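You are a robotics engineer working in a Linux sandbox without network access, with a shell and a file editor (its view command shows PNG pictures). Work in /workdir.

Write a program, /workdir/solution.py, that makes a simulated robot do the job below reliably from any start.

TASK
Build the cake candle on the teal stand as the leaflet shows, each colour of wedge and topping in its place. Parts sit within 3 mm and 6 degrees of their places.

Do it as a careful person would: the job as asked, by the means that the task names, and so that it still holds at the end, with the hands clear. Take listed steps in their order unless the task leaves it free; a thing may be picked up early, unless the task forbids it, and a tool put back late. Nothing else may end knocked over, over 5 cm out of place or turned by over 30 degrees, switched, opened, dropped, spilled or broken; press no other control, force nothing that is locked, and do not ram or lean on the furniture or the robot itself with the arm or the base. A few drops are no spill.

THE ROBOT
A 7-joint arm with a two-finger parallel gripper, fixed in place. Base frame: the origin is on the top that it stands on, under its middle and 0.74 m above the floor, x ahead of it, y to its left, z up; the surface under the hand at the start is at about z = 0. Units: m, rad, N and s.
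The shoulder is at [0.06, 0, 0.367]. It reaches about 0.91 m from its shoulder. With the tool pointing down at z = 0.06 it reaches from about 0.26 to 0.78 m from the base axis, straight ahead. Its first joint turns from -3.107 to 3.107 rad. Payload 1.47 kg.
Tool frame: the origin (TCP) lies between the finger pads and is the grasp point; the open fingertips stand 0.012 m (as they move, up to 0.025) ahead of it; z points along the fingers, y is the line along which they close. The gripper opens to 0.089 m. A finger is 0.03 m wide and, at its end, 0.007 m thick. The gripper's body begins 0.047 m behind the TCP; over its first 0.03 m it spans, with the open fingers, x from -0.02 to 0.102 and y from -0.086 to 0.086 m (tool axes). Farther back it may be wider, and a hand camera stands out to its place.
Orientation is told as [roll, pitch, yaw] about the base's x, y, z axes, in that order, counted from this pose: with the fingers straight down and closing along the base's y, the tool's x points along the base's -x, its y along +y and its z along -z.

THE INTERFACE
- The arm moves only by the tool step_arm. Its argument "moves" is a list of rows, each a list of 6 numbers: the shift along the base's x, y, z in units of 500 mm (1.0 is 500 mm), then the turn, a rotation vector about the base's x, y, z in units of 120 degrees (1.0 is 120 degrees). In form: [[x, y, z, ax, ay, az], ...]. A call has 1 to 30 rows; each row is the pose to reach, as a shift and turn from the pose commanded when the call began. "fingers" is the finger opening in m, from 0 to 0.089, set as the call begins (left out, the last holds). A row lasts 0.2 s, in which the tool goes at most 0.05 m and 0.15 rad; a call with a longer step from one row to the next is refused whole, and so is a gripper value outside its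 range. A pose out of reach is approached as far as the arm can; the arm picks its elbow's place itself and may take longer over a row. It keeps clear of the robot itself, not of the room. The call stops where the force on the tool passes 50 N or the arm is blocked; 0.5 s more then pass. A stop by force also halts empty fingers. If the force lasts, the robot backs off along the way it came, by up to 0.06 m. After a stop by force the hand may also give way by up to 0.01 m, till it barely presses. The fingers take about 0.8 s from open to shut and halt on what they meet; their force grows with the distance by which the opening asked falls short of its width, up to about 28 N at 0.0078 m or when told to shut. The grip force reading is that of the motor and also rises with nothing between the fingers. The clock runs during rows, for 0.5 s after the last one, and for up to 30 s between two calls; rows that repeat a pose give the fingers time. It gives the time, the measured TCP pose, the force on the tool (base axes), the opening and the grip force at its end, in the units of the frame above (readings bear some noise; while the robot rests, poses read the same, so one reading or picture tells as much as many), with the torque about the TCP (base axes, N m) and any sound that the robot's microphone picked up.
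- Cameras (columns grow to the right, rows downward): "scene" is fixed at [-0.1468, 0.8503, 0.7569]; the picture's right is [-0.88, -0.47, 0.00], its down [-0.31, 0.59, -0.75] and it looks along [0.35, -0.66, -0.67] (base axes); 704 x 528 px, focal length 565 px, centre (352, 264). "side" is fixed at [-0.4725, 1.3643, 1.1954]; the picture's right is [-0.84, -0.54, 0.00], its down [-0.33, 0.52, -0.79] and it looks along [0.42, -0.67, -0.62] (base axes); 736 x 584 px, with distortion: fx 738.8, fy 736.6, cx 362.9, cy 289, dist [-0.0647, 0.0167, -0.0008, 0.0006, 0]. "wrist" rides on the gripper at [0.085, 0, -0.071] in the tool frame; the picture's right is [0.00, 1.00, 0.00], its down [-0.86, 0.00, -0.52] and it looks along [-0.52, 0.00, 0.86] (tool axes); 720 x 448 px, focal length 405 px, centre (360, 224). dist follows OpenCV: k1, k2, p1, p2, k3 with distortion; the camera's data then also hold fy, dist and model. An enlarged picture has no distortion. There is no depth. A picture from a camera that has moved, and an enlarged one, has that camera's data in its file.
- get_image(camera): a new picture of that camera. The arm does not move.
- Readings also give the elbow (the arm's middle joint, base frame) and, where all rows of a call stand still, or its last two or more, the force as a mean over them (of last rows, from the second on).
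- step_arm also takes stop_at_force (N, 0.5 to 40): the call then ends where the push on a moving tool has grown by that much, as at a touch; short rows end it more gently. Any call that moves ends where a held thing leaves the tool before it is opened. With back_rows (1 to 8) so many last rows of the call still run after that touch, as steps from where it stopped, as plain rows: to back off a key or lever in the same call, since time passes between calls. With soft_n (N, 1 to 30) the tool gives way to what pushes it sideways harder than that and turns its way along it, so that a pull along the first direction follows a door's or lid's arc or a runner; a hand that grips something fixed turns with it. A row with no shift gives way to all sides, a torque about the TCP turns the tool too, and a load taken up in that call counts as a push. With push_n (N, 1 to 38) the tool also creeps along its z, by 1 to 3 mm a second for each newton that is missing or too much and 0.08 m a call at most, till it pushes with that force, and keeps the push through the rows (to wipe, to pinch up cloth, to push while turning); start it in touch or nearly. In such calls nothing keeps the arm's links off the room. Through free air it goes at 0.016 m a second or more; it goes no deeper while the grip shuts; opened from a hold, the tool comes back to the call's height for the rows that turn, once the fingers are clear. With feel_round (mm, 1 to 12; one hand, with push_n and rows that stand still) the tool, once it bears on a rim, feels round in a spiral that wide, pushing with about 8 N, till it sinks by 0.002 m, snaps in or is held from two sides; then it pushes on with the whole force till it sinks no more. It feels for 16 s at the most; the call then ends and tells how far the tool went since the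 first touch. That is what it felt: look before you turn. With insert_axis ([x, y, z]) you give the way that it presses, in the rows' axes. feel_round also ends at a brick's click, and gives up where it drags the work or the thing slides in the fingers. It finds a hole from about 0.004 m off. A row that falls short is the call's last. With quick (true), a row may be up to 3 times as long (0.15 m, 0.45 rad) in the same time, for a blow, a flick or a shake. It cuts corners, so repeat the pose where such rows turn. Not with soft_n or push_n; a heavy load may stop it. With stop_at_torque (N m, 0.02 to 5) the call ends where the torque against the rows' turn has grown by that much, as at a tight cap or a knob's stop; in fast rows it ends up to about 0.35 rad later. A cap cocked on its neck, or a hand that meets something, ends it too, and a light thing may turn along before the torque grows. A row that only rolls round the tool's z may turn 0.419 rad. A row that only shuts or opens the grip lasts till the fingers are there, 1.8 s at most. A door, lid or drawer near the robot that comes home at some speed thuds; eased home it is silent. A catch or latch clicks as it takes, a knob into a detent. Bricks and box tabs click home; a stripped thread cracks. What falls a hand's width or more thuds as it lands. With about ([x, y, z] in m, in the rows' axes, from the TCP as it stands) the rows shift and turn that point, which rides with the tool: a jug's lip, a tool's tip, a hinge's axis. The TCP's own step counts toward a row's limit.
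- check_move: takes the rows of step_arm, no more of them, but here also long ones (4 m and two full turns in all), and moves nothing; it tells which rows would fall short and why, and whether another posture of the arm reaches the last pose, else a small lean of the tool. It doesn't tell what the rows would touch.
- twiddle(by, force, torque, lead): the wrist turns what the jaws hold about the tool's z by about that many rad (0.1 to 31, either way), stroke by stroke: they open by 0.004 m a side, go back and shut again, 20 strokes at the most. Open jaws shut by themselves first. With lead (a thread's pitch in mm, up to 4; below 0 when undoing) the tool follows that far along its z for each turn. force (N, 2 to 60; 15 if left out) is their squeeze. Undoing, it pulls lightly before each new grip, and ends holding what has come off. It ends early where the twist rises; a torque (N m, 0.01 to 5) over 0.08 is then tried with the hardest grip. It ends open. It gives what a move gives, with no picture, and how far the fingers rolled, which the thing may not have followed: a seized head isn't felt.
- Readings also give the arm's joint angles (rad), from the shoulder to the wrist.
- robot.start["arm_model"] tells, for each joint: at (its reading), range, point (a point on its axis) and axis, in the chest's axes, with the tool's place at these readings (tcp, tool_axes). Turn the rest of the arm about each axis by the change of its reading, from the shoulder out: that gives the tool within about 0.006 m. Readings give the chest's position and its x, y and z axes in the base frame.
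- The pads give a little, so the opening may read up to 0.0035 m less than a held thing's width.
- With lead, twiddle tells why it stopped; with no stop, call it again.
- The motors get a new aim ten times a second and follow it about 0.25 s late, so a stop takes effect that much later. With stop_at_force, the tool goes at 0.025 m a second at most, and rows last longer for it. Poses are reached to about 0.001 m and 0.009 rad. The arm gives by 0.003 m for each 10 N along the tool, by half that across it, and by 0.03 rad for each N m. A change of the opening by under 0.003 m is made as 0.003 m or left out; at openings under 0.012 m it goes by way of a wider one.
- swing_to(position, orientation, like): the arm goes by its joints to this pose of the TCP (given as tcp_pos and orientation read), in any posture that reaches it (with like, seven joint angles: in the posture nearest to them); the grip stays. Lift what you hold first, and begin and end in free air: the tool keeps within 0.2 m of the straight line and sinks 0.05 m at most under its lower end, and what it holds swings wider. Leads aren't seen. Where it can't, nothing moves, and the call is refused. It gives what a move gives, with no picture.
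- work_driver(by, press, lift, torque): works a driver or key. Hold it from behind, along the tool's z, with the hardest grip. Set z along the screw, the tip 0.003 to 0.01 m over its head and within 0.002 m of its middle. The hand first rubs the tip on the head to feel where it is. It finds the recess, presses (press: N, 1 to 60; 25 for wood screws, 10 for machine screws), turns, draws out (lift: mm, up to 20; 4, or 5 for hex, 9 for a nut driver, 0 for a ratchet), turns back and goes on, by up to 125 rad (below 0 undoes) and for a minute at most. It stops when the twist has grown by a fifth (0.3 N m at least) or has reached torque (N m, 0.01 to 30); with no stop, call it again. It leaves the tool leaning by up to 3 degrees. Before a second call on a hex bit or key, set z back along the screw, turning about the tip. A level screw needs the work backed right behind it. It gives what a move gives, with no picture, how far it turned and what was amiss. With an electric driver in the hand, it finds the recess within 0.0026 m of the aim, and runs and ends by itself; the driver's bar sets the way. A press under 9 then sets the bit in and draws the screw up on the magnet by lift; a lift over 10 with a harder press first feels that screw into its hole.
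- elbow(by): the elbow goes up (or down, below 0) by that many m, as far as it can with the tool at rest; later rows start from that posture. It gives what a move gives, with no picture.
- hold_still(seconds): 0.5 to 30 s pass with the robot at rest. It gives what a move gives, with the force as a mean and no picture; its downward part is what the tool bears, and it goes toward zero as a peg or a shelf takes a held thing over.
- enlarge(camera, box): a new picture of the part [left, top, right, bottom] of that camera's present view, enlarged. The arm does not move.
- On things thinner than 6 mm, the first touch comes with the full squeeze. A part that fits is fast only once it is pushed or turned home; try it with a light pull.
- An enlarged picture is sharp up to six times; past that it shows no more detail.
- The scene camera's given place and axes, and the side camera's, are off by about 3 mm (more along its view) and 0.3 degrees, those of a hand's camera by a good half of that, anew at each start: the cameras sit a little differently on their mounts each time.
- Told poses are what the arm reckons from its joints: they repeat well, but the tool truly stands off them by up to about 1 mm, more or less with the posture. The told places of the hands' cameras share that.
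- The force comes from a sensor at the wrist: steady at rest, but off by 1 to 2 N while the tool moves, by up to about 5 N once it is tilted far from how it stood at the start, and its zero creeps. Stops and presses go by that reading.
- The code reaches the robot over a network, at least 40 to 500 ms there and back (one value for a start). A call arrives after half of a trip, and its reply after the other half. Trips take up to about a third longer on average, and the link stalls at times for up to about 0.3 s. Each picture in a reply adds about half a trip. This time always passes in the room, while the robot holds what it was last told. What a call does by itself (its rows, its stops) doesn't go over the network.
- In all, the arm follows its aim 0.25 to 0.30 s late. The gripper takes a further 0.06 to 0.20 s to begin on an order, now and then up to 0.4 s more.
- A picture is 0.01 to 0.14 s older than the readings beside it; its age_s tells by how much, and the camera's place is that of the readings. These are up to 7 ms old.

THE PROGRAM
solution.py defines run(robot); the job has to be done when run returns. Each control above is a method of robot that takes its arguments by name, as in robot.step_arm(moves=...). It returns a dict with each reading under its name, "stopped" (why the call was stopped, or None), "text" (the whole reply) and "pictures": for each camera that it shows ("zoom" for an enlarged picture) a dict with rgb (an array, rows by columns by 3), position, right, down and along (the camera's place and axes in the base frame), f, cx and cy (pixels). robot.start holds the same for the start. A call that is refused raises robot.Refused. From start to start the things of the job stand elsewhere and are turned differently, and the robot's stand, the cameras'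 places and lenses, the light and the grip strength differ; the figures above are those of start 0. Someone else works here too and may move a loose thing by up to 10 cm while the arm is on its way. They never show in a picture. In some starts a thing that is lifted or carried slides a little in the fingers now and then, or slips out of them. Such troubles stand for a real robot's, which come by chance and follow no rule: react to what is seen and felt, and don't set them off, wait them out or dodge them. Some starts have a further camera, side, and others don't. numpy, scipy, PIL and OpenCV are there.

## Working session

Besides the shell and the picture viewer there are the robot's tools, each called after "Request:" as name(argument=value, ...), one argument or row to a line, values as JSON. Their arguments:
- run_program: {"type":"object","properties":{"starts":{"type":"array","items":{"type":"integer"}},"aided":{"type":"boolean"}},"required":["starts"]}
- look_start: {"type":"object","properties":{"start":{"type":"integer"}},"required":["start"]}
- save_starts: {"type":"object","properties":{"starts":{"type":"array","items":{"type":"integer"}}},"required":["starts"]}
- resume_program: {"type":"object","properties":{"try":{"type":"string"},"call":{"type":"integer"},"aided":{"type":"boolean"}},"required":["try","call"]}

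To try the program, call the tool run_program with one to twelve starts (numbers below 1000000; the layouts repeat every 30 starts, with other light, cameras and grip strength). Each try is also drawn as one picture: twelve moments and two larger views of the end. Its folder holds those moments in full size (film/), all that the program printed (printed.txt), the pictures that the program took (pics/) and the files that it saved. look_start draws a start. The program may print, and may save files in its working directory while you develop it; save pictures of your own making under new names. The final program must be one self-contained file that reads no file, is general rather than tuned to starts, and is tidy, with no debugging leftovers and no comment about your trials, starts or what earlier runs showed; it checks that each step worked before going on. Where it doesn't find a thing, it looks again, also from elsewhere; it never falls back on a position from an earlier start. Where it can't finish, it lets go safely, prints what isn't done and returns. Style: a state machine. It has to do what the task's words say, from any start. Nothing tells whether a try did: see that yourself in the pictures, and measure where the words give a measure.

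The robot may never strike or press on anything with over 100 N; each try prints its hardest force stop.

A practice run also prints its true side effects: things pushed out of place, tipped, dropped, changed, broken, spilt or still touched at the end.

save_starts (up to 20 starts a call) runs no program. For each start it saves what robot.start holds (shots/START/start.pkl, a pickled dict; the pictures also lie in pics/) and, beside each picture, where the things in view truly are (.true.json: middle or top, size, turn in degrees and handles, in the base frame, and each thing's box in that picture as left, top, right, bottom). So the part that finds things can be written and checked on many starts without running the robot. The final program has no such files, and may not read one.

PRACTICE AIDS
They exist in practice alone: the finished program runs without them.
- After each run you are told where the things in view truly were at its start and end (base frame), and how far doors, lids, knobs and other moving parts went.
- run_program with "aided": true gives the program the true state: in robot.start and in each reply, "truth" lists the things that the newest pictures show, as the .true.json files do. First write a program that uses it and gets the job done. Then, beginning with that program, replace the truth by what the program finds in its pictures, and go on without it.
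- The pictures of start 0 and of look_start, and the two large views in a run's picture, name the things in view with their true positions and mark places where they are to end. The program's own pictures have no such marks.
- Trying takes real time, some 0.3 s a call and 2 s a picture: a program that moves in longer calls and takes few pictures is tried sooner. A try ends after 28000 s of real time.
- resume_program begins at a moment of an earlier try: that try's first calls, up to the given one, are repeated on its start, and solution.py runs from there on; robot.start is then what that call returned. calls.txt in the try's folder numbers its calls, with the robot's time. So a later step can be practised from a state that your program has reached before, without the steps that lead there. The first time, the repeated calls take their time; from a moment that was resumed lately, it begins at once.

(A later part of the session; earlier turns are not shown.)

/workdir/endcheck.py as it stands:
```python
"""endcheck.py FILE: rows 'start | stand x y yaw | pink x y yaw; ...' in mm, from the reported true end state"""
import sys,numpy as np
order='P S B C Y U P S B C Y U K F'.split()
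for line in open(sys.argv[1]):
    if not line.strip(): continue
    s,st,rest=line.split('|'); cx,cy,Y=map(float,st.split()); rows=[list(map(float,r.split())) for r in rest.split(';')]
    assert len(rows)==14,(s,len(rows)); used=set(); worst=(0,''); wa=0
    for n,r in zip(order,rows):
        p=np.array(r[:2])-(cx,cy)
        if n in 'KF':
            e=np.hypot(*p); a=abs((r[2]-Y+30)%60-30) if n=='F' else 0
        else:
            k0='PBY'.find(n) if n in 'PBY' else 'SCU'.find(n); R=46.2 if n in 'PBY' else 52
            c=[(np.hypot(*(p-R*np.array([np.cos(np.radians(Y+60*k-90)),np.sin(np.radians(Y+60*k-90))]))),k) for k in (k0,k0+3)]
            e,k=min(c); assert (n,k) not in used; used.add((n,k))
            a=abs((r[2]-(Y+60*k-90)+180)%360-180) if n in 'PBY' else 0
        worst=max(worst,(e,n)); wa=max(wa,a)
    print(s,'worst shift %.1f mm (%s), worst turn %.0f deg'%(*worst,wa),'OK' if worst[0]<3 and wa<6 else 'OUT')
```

View /workdir/runs/020_start210/film.png

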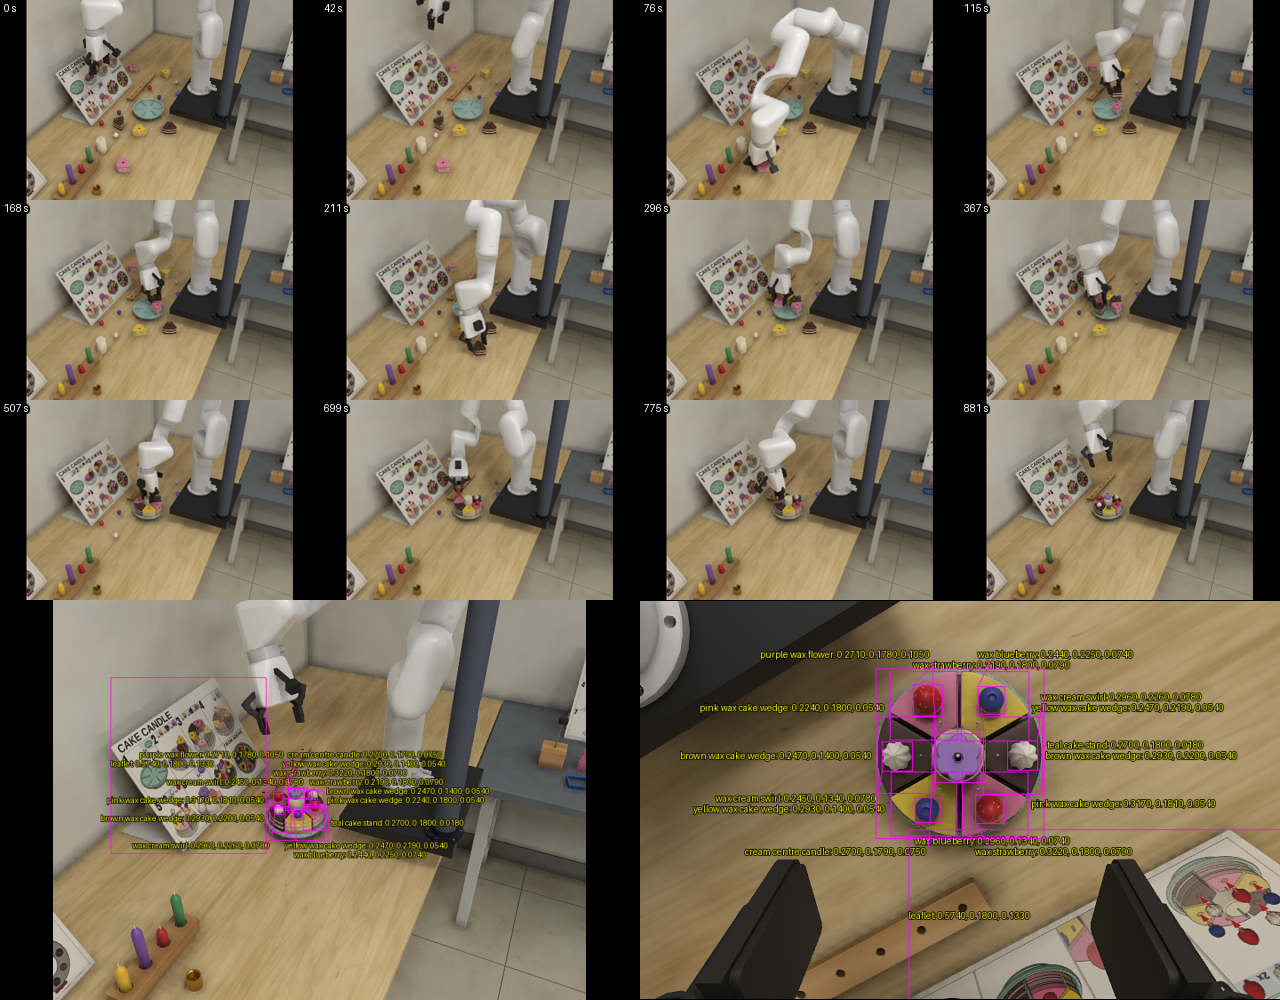

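Request:
run_program(
  starts=[222,223,224,225,226,227,228,229,230],
)

```text
start 222: the program ran to its end; ended at 787 s after 341 calls; force stops 0; side effects: none; picture: runs/021_start222/film.png
truly, at the start (base frame, m): pink wax cake wedge middle [0.748, 0.339, 0.024], turned 13.0 degrees; wax strawberry middle [0.22, 0.078, 0.018], turned -135.0 degrees; brown wax cake wedge middle [0.396, 0.358, 0.024], turned 157.0 degrees; wax cream swirl middle [0.295, 0.056, 0.017], turned 175.0 degrees; yellow wax cake wedge middle [0.522, 0.467, 0.024], turned -135.0 degrees; wax blueberry middle [0.349, -0.015, 0.013], turned -8.0 degrees; pink wax cake wedge middle [0.228, -0.129, 0.024], turned 64.0 degrees; wax strawberry middle [0.613, 0.281, 0.018], turned -76.0 degrees; brown wax cake wedge middle [0.566, 0.126, 0.024], turned 25.0 degrees; wax cream swirl middle [0.307, 0.26, 0.017], turned -73.0 degrees; yellow wax cake wedge middle [0.392, 0.072, 0.024], turned -105.0 degrees; wax blueberry middle [0.303, 0.327, 0.013], turned -69.0 degrees; cream centre candle middle [0.641, 0.374, 0.045], turned -149.0 degrees; purple wax flower middle [0.196, 0.13, 0.007], turned -63.0 degrees; topping rack middle [0.417, -0.021, 0.009], turned -135.0 degrees; leaflet middle [0.672, -0.008, 0.133], turned -135.0 degrees
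truly, at the end (base frame, m): pink wax cake wedge middle [0.493, 0.186, 0.054], turned -45.0 degrees; wax strawberry middle [0.424, 0.256, 0.079], turned -15.0 degrees; brown wax cake wedge middle [0.415, 0.207, 0.054], turned -165.0 degrees; wax cream swirl middle [0.51, 0.235, 0.078], turned 10.0 degrees; yellow wax cake wedge middle [0.447, 0.174, 0.054], turned -104.0 degrees; wax blueberry middle [0.473, 0.268, 0.074], turned -158.0 degrees; pink wax cake wedge middle [0.428, 0.251, 0.054], turned 135.0 degrees; wax strawberry middle [0.497, 0.183, 0.079], turned -77.0 degrees; brown wax cake wedge middle [0.505, 0.233, 0.054], turned 15.0 degrees; wax cream swirl middle [0.41, 0.205, 0.078], turned 139.0 degrees; yellow wax cake wedge middle [0.472, 0.263, 0.054], turned 75.0 degrees; wax blueberry middle [0.446, 0.168, 0.074], turned -143.0 degrees; cream centre candle middle [0.459, 0.219, 0.075], turned -59.0 degrees; purple wax flower middle [0.459, 0.22, 0.105], turned 45.0 degrees; teal cake stand middle [0.46, 0.219, 0.018], turned -135.0 degrees; topping rack middle [0.417, -0.021, 0.009], turned -135.0 degrees
The cake is built.

start 223: the program ran to its end; ended at 760 s after 335 calls; force stops 0; side effects: none; picture: runs/021_start223/film.png
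truly, at the start (base frame, m): pink wax cake wedge middle [-0.001, 0.579, 0.024], turned 6.0 degrees; wax strawberry middle [0.335, 0.009, 0.018], turned 137.0 degrees; brown wax cake wedge middle [0.166, 0.333, 0.024], turned 142.0 degrees; wax cream swirl middle [0.06, 0.515, 0.017], turned -106.0 degrees; yellow wax cake wedge middle [0.364, 0.528, 0.024], turned 66.0 degrees; wax blueberry middle [0.499, 0.162, 0.013], turned 24.0 degrees; pink wax cake wedge middle [0.041, 0.433, 0.024], turned -172.0 degrees; wax strawberry middle [0.186, 0.207, 0.018], turned 44.0 degrees; brown wax cake wedge middle [0.281, 0.73, 0.024], turned -174.0 degrees; wax cream swirl middle [0.241, 0.24, 0.017], turned 91.0 degrees; yellow wax cake wedge middle [0.269, 0.348, 0.024], turned 5.0 degrees; wax blueberry middle [0.1, 0.449, 0.013], turned 16.0 degrees; cream centre candle middle [0.232, 0.649, 0.045], turned -159.0 degrees; purple wax flower middle [0.285, 0.12, 0.007], turned -148.0 degrees; teal cake stand middle [0.22, 0.48, 0.018], turned -90.0 degrees
truly, at the end (base frame, m): pink wax cake wedge middle [0.267, 0.481, 0.054], turned 0.0 degrees; wax strawberry middle [0.274, 0.481, 0.079], turned 63.0 degrees; brown wax cake wedge middle [0.243, 0.519, 0.054], turned 60.0 degrees; wax cream swirl middle [0.245, 0.524, 0.078], turned 148.0 degrees; yellow wax cake wedge middle [0.197, 0.521, 0.054], turned 119.0 degrees; wax blueberry middle [0.194, 0.526, 0.074], turned 114.0 degrees; pink wax cake wedge middle [0.172, 0.48, 0.054], turned -180.0 degrees; wax strawberry middle [0.167, 0.481, 0.079], turned 165.0 degrees; brown wax cake wedge middle [0.197, 0.441, 0.054], turned -120.0 degrees; wax cream swirl middle [0.195, 0.436, 0.078], turned -159.0 degrees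; yellow wax cake wedge middle [0.244, 0.44, 0.054], turned -60.0 degrees; wax blueberry middle [0.247, 0.434, 0.074], turned 91.0 degrees; cream centre candle middle [0.22, 0.481, 0.075], turned -69.0 degrees; purple wax flower middle [0.22, 0.479, 0.105], turned 90.0 degrees; teal cake stand middle [0.22, 0.48, 0.018], turned -90.0 degrees; topping rack middle [0.36, 0.28, 0.009], turned -90.0 degrees
The cake is built.

start 224: the program ran to its end; ended at 860 s after 374 calls; force stops 0; side effects: none; picture: runs/021_start224/film.png
truly, at the start (base frame, m): pink wax cake wedge middle [0.662, 0.02, 0.024], turned 84.0 degrees; wax strawberry middle [0.246, -0.42, 0.012], turned -58.0 degrees; brown wax cake wedge middle [0.483, -0.055, 0.024], turned 22.0 degrees; wax cream swirl middle [0.29, -0.298, 0.017], turned 35.0 degrees; yellow wax cake wedge middle [0.739, -0.456, 0.024], turned -155.0 degrees; wax blueberry middle [0.132, -0.553, 0.013], turned 107.0 degrees; pink wax cake wedge middle [0.134, -0.282, 0.024], turned 163.0 degrees; wax strawberry middle [0.371, -0.052, 0.018], turned -78.0 degrees; brown wax cake wedge middle [0.64, -0.157, 0.024], turned -104.0 degrees; wax cream swirl middle [0.146, -0.178, 0.017], turned -14.0 degrees; yellow wax cake wedge middle [0.256, -0.205, 0.024], turned 11.0 degrees; wax blueberry middle [0.413, -0.35, 0.013], turned 131.0 degrees; cream centre candle middle [0.559, -0.25, 0.045], turned 120.0 degrees; purple wax flower middle [0.186, -0.077, 0.007], turned -78.0 degrees; topping rack middle [0.228, -0.369, 0.009], turned -179.0 degrees; leaflet middle [0.463, -0.53, 0.133], turned 178.0 degrees
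truly, at the end (base frame, m): pink wax cake wedge middle [0.43, -0.174, 0.054], turned 90.0 degrees; wax strawberry middle [0.431, -0.169, 0.079], turned 4.0 degrees; brown wax cake wedge middle [0.39, -0.197, 0.054], turned 150.0 degrees; wax cream swirl middle [0.474, -0.245, 0.078], turned 104.0 degrees; yellow wax cake wedge middle [0.47, -0.197, 0.054], turned 30.0 degrees; wax blueberry middle [0.386, -0.246, 0.074], turned -117.0 degrees; pink wax cake wedge middle [0.43, -0.266, 0.054], turned -90.0 degrees; wax strawberry middle [0.43, -0.272, 0.079], turned -63.0 degrees; brown wax cake wedge middle [0.47, -0.243, 0.054], turned -30.0 degrees; wax cream swirl middle [0.385, -0.194, 0.078], turned -56.0 degrees; yellow wax cake wedge middle [0.39, -0.243, 0.054], turned -150.0 degrees; wax blueberry middle [0.475, -0.195, 0.074], turned -168.0 degrees; cream centre candle middle [0.431, -0.22, 0.075], turned 149.0 degrees; purple wax flower middle [0.43, -0.221, 0.105], turned -179.0 degrees; teal cake stand middle [0.43, -0.22, 0.018], turned -180.0 degrees; leaflet middle [0.463, -0.53, 0.133], turned 178.0 degrees
The cake is built.

start 225: the program ran to its end; ended at 1035 s after 501 calls; force stops 0; side effects: none; picture: runs/021_start225/film.png
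truly, at the start (base frame, m): pink wax cake wedge middle [0.268, 0.626, 0.024], turned 166.0 degrees; wax strawberry middle [0.206, 0.31, 0.018], turned -8.0 degrees; brown wax cake wedge middle [0.3, 0.345, 0.024], turned 13.0 degrees; wax cream swirl middle [0.15, 0.545, 0.017], turned -70.0 degrees; yellow wax cake wedge middle [0.304, 0.712, 0.024], turned -103.0 degrees; wax blueberry middle [0.322, 0.121, 0.013], turned 26.0 degrees; pink wax cake wedge middle [0.237, 0.118, 0.024], turned 44.0 degrees; wax strawberry middle [0.429, 0.531, 0.018], turned -156.0 degrees; brown wax cake wedge middle [0.141, 0.73, 0.024], turned 123.0 degrees; wax cream swirl middle [0.11, 0.275, 0.017], turned 94.0 degrees; yellow wax cake wedge middle [0.277, 0.242, 0.024], turned -52.0 degrees; wax blueberry middle [0.313, 0.176, 0.013], turned -9.0 degrees; cream centre candle middle [0.387, 0.625, 0.045], turned -179.0 degrees; purple wax flower middle [0.148, 0.349, 0.007], turned -94.0 degrees; teal cake stand middle [0.27, 0.48, 0.018], turned -90.0 degrees
truly, at the end (base frame, m): pink wax cake wedge middle [0.223, 0.48, 0.054], turned -180.0 degrees; wax strawberry middle [0.323, 0.48, 0.079], turned -143.0 degrees; brown wax cake wedge middle [0.247, 0.441, 0.054], turned -120.0 degrees; wax cream swirl middle [0.244, 0.437, 0.078], turned -130.0 degrees; yellow wax cake wedge middle [0.247, 0.521, 0.054], turned 120.0 degrees; wax blueberry middle [0.244, 0.525, 0.074], turned -37.0 degrees; pink wax cake wedge middle [0.317, 0.48, 0.054], turned 0.0 degrees; wax strawberry middle [0.217, 0.48, 0.079], turned 158.0 degrees; brown wax cake wedge middle [0.293, 0.52, 0.054], turned 61.0 degrees; wax cream swirl middle [0.296, 0.525, 0.078], turned 16.0 degrees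; yellow wax cake wedge middle [0.293, 0.44, 0.054], turned -60.0 degrees; wax blueberry middle [0.296, 0.435, 0.074], turned -10.0 degrees; cream centre candle middle [0.27, 0.481, 0.075], turned -147.0 degrees; purple wax flower middle [0.27, 0.481, 0.105], turned 30.0 degrees; teal cake stand middle [0.27, 0.48, 0.018], turned -90.0 degrees; topping rack middle [0.41, 0.28, 0.009], turned -90.0 degrees
The blueberry slipped out of the fingers.
The cake is built.

start 226: the program ran to its end; ended at 977 s after 433 calls; force stops 0; side effects: none; picture: runs/021_start226/film.png
truly, at the start (base frame, m): pink wax cake wedge middle [0.136, 0.548, 0.024], turned 21.0 degrees; wax strawberry middle [0.386, 0.439, 0.018], turned -128.0 degrees; brown wax cake wedge middle [0.317, 0.123, 0.024], turned -15.0 degrees; wax cream swirl middle [0.252, 0.078, 0.017], turned 75.0 degrees; yellow wax cake wedge middle [0.307, 0.548, 0.024], turned 79.0 degrees; pink wax cake wedge middle [0.104, 0.293, 0.024], turned -166.0 degrees; wax strawberry middle [0.465, 0.155, 0.012], turned 85.0 degrees; brown wax cake wedge middle [0.116, 0.424, 0.024], turned -27.0 degrees; wax cream swirl middle [0.501, 0.071, 0.017], turned 47.0 degrees; yellow wax cake wedge middle [0.309, 0.24, 0.024], turned -166.0 degrees; wax blueberry middle [0.366, -0.061, 0.013], turned 81.0 degrees; cream centre candle middle [0.24, 0.692, 0.045], turned -168.0 degrees; purple wax flower middle [0.224, -0.027, 0.007], turned 167.0 degrees; teal cake stand middle [0.27, 0.38, 0.018], turned -90.0 degrees
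truly, at the end (base frame, m): pink wax cake wedge middle [0.224, 0.38, 0.054], turned -179.0 degrees; wax strawberry middle [0.323, 0.381, 0.079], turned 36.0 degrees; brown wax cake wedge middle [0.247, 0.34, 0.054], turned -119.0 degrees; wax cream swirl middle [0.296, 0.425, 0.078], turned -105.0 degrees; yellow wax cake wedge middle [0.293, 0.34, 0.054], turned -60.0 degrees; wax blueberry middle [0.243, 0.425, 0.074], turned -137.0 degrees; pink wax cake wedge middle [0.317, 0.38, 0.054], turned 0.0 degrees; wax strawberry middle [0.218, 0.379, 0.079], turned 49.0 degrees; brown wax cake wedge middle [0.293, 0.42, 0.054], turned 60.0 degrees; wax cream swirl middle [0.244, 0.334, 0.078], turned -173.0 degrees; yellow wax cake wedge middle [0.246, 0.42, 0.054], turned 120.0 degrees; wax blueberry middle [0.296, 0.335, 0.074], turned -44.0 degrees; cream centre candle middle [0.27, 0.379, 0.075], turned 89.0 degrees; purple wax flower middle [0.271, 0.378, 0.105], turned 91.0 degrees; teal cake stand middle [0.27, 0.38, 0.018], turned -90.0 degrees; topping rack middle [0.41, 0.18, 0.009], turned -90.0 degrees
The cake is built.

start 227: the program ran to its end; ended at 725 s after 362 calls; force stops 0; side effects: none; picture: runs/021_start227/film.png
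truly, at the start (base frame, m): pink wax cake wedge middle [0.294, 0.5, 0.024], turned 86.0 degrees; wax strawberry middle [0.459, 0.151, 0.018], turned -93.0 degrees; brown wax cake wedge middle [0.19, 0.093, 0.024], turned 26.0 degrees; wax cream swirl middle [0.111, 0.288, 0.017], turned 62.0 degrees; yellow wax cake wedge middle [0.152, 0.588, 0.024], turned -104.0 degrees; wax blueberry middle [0.518, -0.021, 0.013], turned 82.0 degrees; pink wax cake wedge middle [0.089, 0.353, 0.024], turned 110.0 degrees; wax strawberry middle [0.344, 0.032, 0.018], turned 12.0 degrees; brown wax cake wedge middle [0.427, 0.596, 0.024], turned -35.0 degrees; wax cream swirl middle [0.515, 0.111, 0.017], turned -169.0 degrees; yellow wax cake wedge middle [0.282, 0.245, 0.024], turned 20.0 degrees; wax blueberry middle [0.287, 0.087, 0.013], turned -64.0 degrees; cream centre candle middle [0.404, 0.724, 0.045], turned -63.0 degrees; purple wax flower middle [0.163, 0.226, 0.007], turned -80.0 degrees; teal cake stand middle [0.27, 0.38, 0.018], turned -90.0 degrees
truly, at the end (base frame, m): pink wax cake wedge middle [0.317, 0.381, 0.054], turned 0.0 degrees; wax strawberry middle [0.322, 0.381, 0.079], turned -77.0 degrees; brown wax cake wedge middle [0.247, 0.341, 0.054], turned -120.0 degrees; wax cream swirl middle [0.244, 0.336, 0.078], turned -76.0 degrees; yellow wax cake wedge middle [0.246, 0.42, 0.054], turned 120.0 degrees; wax blueberry middle [0.244, 0.425, 0.074], turned 128.0 degrees; pink wax cake wedge middle [0.224, 0.381, 0.054], turned -180.0 degrees; wax strawberry middle [0.218, 0.381, 0.079], turned -123.0 degrees; brown wax cake wedge middle [0.294, 0.421, 0.054], turned 60.0 degrees; wax cream swirl middle [0.296, 0.426, 0.078], turned 1.0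 degrees; yellow wax cake wedge middle [0.293, 0.34, 0.054], turned -60.0 degrees; wax blueberry middle [0.297, 0.335, 0.074], turned 160.0 degrees; cream centre candle middle [0.27, 0.38, 0.075], turned -47.0 degrees; purple wax flower middle [0.269, 0.38, 0.105], turned 30.0 degrees; teal cake stand middle [0.27, 0.38, 0.018], turned -90.0 degrees; topping rack middle [0.41, 0.18, 0.009], turned -90.0 degrees
The cake is built.

start 228: the program ran to its end; ended at 1134 s after 511 calls; force stops 0; side effects: none; picture: runs/021_start228/film.png
truly, at the start (base frame, m): pink wax cake wedge middle [0.439, -0.333, 0.024], turned -61.0 degrees; wax strawberry middle [0.656, -0.397, 0.018], turned -9.0 degrees; brown wax cake wedge middle [0.354, -0.09, 0.024], turned -76.0 degrees; wax cream swirl middle [0.43, 0.064, 0.017], turned -12.0 degrees; yellow wax cake wedge middle [0.323, -0.337, 0.024], turned 36.0 degrees; wax blueberry middle [0.57, -0.177, 0.009], turned -51.0 degrees; pink wax cake wedge middle [0.697, -0.3, 0.024], turned -144.0 degrees; wax strawberry middle [0.616, -0.344, 0.018], turned -143.0 degrees; brown wax cake wedge middle [0.257, 0.048, 0.024], turned 116.0 degrees; wax cream swirl middle [0.526, -0.319, 0.017], turned -138.0 degrees; yellow wax cake wedge middle [0.87, -0.22, 0.024], turned 88.0 degrees; wax blueberry middle [0.566, -0.27, 0.013], turned -3.0 degrees; cream centre candle middle [0.332, 0.149, 0.045], turned -139.0 degrees; purple wax flower middle [0.375, -0.243, 0.007], turned -163.0 degrees; leaflet middle [0.718, 0.025, 0.133], turned -48.0 degrees; teal cake stand middle [0.488, -0.177, 0.018], turned -45.0 degrees
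truly, at the end (base frame, m): pink wax cake wedge middle [0.456, -0.209, 0.054], turned -135.0 degrees; wax strawberry middle [0.527, -0.138, 0.079], turned -99.0 degrees; brown wax cake wedge middle [0.476, -0.131, 0.054], turned 105.0 degrees; wax cream swirl middle [0.475, -0.126, 0.078], turned 122.0 degrees; yellow wax cake wedge middle [0.532, -0.188, 0.054], turned -15.0 degrees; wax blueberry middle [0.538, -0.19, 0.074], turned -21.0 degrees; pink wax cake wedge middle [0.522, -0.143, 0.054], turned 45.0 degrees; wax strawberry middle [0.452, -0.213, 0.079], turned -12.0 degrees; brown wax cake wedge middle [0.501, -0.221, 0.054], turned -75.0 degrees; wax cream swirl middle [0.502, -0.227, 0.078], turned -154.0 degrees; yellow wax cake wedge middle [0.444, -0.165, 0.054], turned 165.0 degrees; wax blueberry middle [0.439, -0.164, 0.074], turned -110.0 degrees; cream centre candle middle [0.489, -0.177, 0.075], turned 41.0 degrees; purple wax flower middle [0.489, -0.178, 0.105], turned -107.0 degrees; teal cake stand middle [0.488, -0.177, 0.018], turned -45.0 degrees; leaflet middle [0.718, 0.025, 0.133], turned -48.0 degrees
The cake is built.

start 229: the program ran to its end; ended at 848 s after 427 calls; force stops 0; side effects: none; picture: runs/021_start229/film.png
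truly, at the start (base frame, m): pink wax cake wedge middle [0.678, 0.332, 0.024], turned 56.0 degrees; wax strawberry middle [0.402, 0.0, 0.018], turned 79.0 degrees; brown wax cake wedge middle [0.347, 0.156, 0.024], turned -32.0 degrees; wax cream swirl middle [0.631, 0.138, 0.017], turned -50.0 degrees; yellow wax cake wedge middle [0.424, 0.349, 0.024], turned 52.0 degrees; wax blueberry middle [0.447, -0.161, 0.013], turned 25.0 degrees; pink wax cake wedge middle [0.218, 0.081, 0.024], turned 125.0 degrees; wax strawberry middle [0.421, -0.015, 0.012], turned -55.0 degrees; brown wax cake wedge middle [0.72, 0.207, 0.024], turned 177.0 degrees; wax cream swirl middle [0.355, -0.218, 0.017], turned -132.0 degrees; yellow wax cake wedge middle [0.449, 0.098, 0.024], turned 87.0 degrees; wax blueberry middle [0.393, 0.235, 0.013], turned 117.0 degrees; cream centre candle middle [0.725, 0.505, 0.045], turned 140.0 degrees; purple wax flower middle [0.269, -0.032, 0.007], turned 110.0 degrees; teal cake stand middle [0.53, 0.219, 0.018], turned -135.0 degrees
truly, at the end (base frame, m): pink wax cake wedge middle [0.498, 0.253, 0.054], turned 135.0 degrees; wax strawberry middle [0.568, 0.183, 0.079], turned 24.0 degrees; brown wax cake wedge middle [0.486, 0.208, 0.054], turned -165.0 degrees; wax cream swirl middle [0.58, 0.234, 0.078], turned -156.0 degrees; yellow wax cake wedge middle [0.519, 0.175, 0.054], turned -105.0 degrees; wax blueberry middle [0.544, 0.27, 0.074], turned 146.0 degrees; pink wax cake wedge middle [0.564, 0.187, 0.054], turned -45.0 degrees; wax strawberry middle [0.494, 0.257, 0.079], turned -37.0 degrees; brown wax cake wedge middle [0.574, 0.232, 0.054], turned 15.0 degrees; wax cream swirl middle [0.481, 0.207, 0.078], turned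 -147.0 degrees; yellow wax cake wedge middle [0.542, 0.265, 0.054], turned 75.0 degrees; wax blueberry middle [0.517, 0.17, 0.074], turned 42.0 degrees; cream centre candle middle [0.531, 0.22, 0.075], turned -2.0 degrees; purple wax flower middle [0.531, 0.22, 0.105], turned 45.0 degrees; teal cake stand middle [0.53, 0.219, 0.018], turned -135.0 degrees; topping rack middle [0.488, -0.021, 0.009], turned -135.0 degrees
The cake is built.

start 230: the program ran to its end; ended at 749 s after 339 calls; force stops 0; side effects: none; picture: runs/021_start230/film.png
truly, at the start (base frame, m): pink wax cake wedge middle [0.468, 0.558, 0.024], turned -69.0 degrees; wax strawberry middle [0.657, 0.183, 0.018], turned 131.0 degrees; brown wax cake wedge middle [0.429, 0.428, 0.024], turned 49.0 degrees; wax cream swirl middle [0.419, 0.165, 0.017], turned 105.0 degrees; yellow wax cake wedge middle [0.583, 0.437, 0.024], turned -40.0 degrees; wax blueberry middle [0.314, 0.037, 0.013], turned -55.0 degrees; pink wax cake wedge middle [0.346, 0.208, 0.024], turned -122.0 degrees; wax strawberry middle [0.319, 0.132, 0.018], turned -141.0 degrees; brown wax cake wedge middle [0.325, 0.331, 0.024], turned 172.0 degrees; wax cream swirl middle [0.617, 0.205, 0.017], turned 125.0 degrees; yellow wax cake wedge middle [0.379, -0.223, 0.024], turned -36.0 degrees; wax blueberry middle [0.617, 0.305, 0.013], turned -158.0 degrees; cream centre candle middle [0.748, 0.324, 0.045], turned -73.0 degrees; purple wax flower middle [0.479, -0.049, 0.007], turned 173.0 degrees; teal cake stand middle [0.495, 0.255, 0.018], turned -135.0 degrees; topping rack middle [0.453, 0.014, 0.009], turned -135.0 degrees
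truly, at the end (base frame, m): pink wax cake wedge middle [0.462, 0.288, 0.054], turned 135.0 degrees; wax strawberry middle [0.459, 0.291, 0.079], turned 102.0 degrees; brown wax cake wedge middle [0.539, 0.267, 0.054], turned 15.0 degrees; wax cream swirl middle [0.543, 0.268, 0.078], turned 32.0 degrees; yellow wax cake wedge middle [0.482, 0.21, 0.054], turned -105.0 degrees; wax blueberry middle [0.481, 0.205, 0.074], turned 111.0 degrees; pink wax cake wedge middle [0.528, 0.223, 0.054], turned -45.0 degrees; wax strawberry middle [0.532, 0.218, 0.079], turned 69.0 degrees; brown wax cake wedge middle [0.451, 0.243, 0.054], turned -165.0 degrees; wax cream swirl middle [0.446, 0.242, 0.078], turned -115.0 degrees; yellow wax cake wedge middle [0.507, 0.299, 0.054], turned 75.0 degrees; wax blueberry middle [0.508, 0.304, 0.074], turned 52.0 degrees; cream centre candle middle [0.495, 0.255, 0.075], turned -57.0 degrees; purple wax flower middle [0.495, 0.254, 0.105], turned 169.0 degrees; teal cake stand middle [0.495, 0.255, 0.018], turned -135.0 degrees; topping rack middle [0.453, 0.014, 0.009], turned -135.0 degrees
The brown wedge slipped out of the fingers.
The cake is built.
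```

```bash
cd /workdir; cmp solution.py tmp/final_a.py && echo same; cat > tmp/e021.txt <<'E'
222|460 219 -135|493 186 -45;424 256;415 207 -165;510 235;447 174 -104;473 268;428 251 135;497 183;505 233 15;410 205;472 263 75;446 168;459 219;459 220 45
223|220 480 -90|267 481 0;274 481;243 519 60;245 524;197 521 119;194 526;172 480 -180;167 481;197 441 -120;195 436;244 440 -60;247 434;220 481;220 479 90
224|430 -220 -180|430 -174 90;431 -169;390 -197 150;474 -245;470 -197 30;386 -246;430 -266 -90;430 -272;470 -243 -30;385 -194;390 -243 -150;475 -195;431 -220;430 -221 -179
225|270 480 -90|223 480 -180;323 480;247 441 -120;244 437;247 521 120;244 525;317 480 0;217 480;293 520 61;296 525;293 440 -60;296 435;270 481;270 481 30
226|270 380 -90|224 380 -179;323 381;247 340 -119;296 425;293 340 -60;243 425;317 380 0;218 379;293 420 60;244 334;246 420 120;296 335;270 379;271 378 91
227|270 380 -90|317 381 0;322 381;247 341 -120;244 336;246 420 120;244 425;224 381 -180;218 381;294 421 60;296 426;293 340 -60;297 335;270 380;269 380 30
228|488 -177 -45|456 -209 -135;527 -138;476 -131 105;475 -126;532 -188 -15;538 -190;522 -143 45;452 -213;501 -221 -75;502 -227;444 -165 165;439 -164;489 -177;489 -178 -107
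229|530 219 -135|498 253 135;568 183;486 208 -165;580 234;519 175 -105;544 270;564 187 -45;494 257;574 232 15;481 207;542 265 75;517 170;531 220;531 220 45
230|495 255 -135|462 288 135;459 291;539 267 15;543 268;482 210 -105;481 205;528 223 -45;532 218;451 243 -165;446 242;507 299 75;508 304;495 255;495 254 169
E
python3 endcheck.py tmp/e021.txt
```

```text
same
222 worst shift 2.6 mm (C), worst turn 1 deg OK
223 worst shift 2.2 mm (S), worst turn 1 deg OK
224 worst shift 1.4 mm (C), worst turn 1 deg OK
225 worst shift 2.0 mm (C), worst turn 1 deg OK
226 worst shift 2.2 mm (F), worst turn 1 deg OK
227 worst shift 1.3 mm (B), worst turn 0 deg OK
228 worst shift 3.2 mm (S), worst turn 2 deg OUT
229 worst shift 1.9 mm (C), worst turn 0 deg OK
230 worst shift 2.3 mm (C), worst turn 4 deg OK
```

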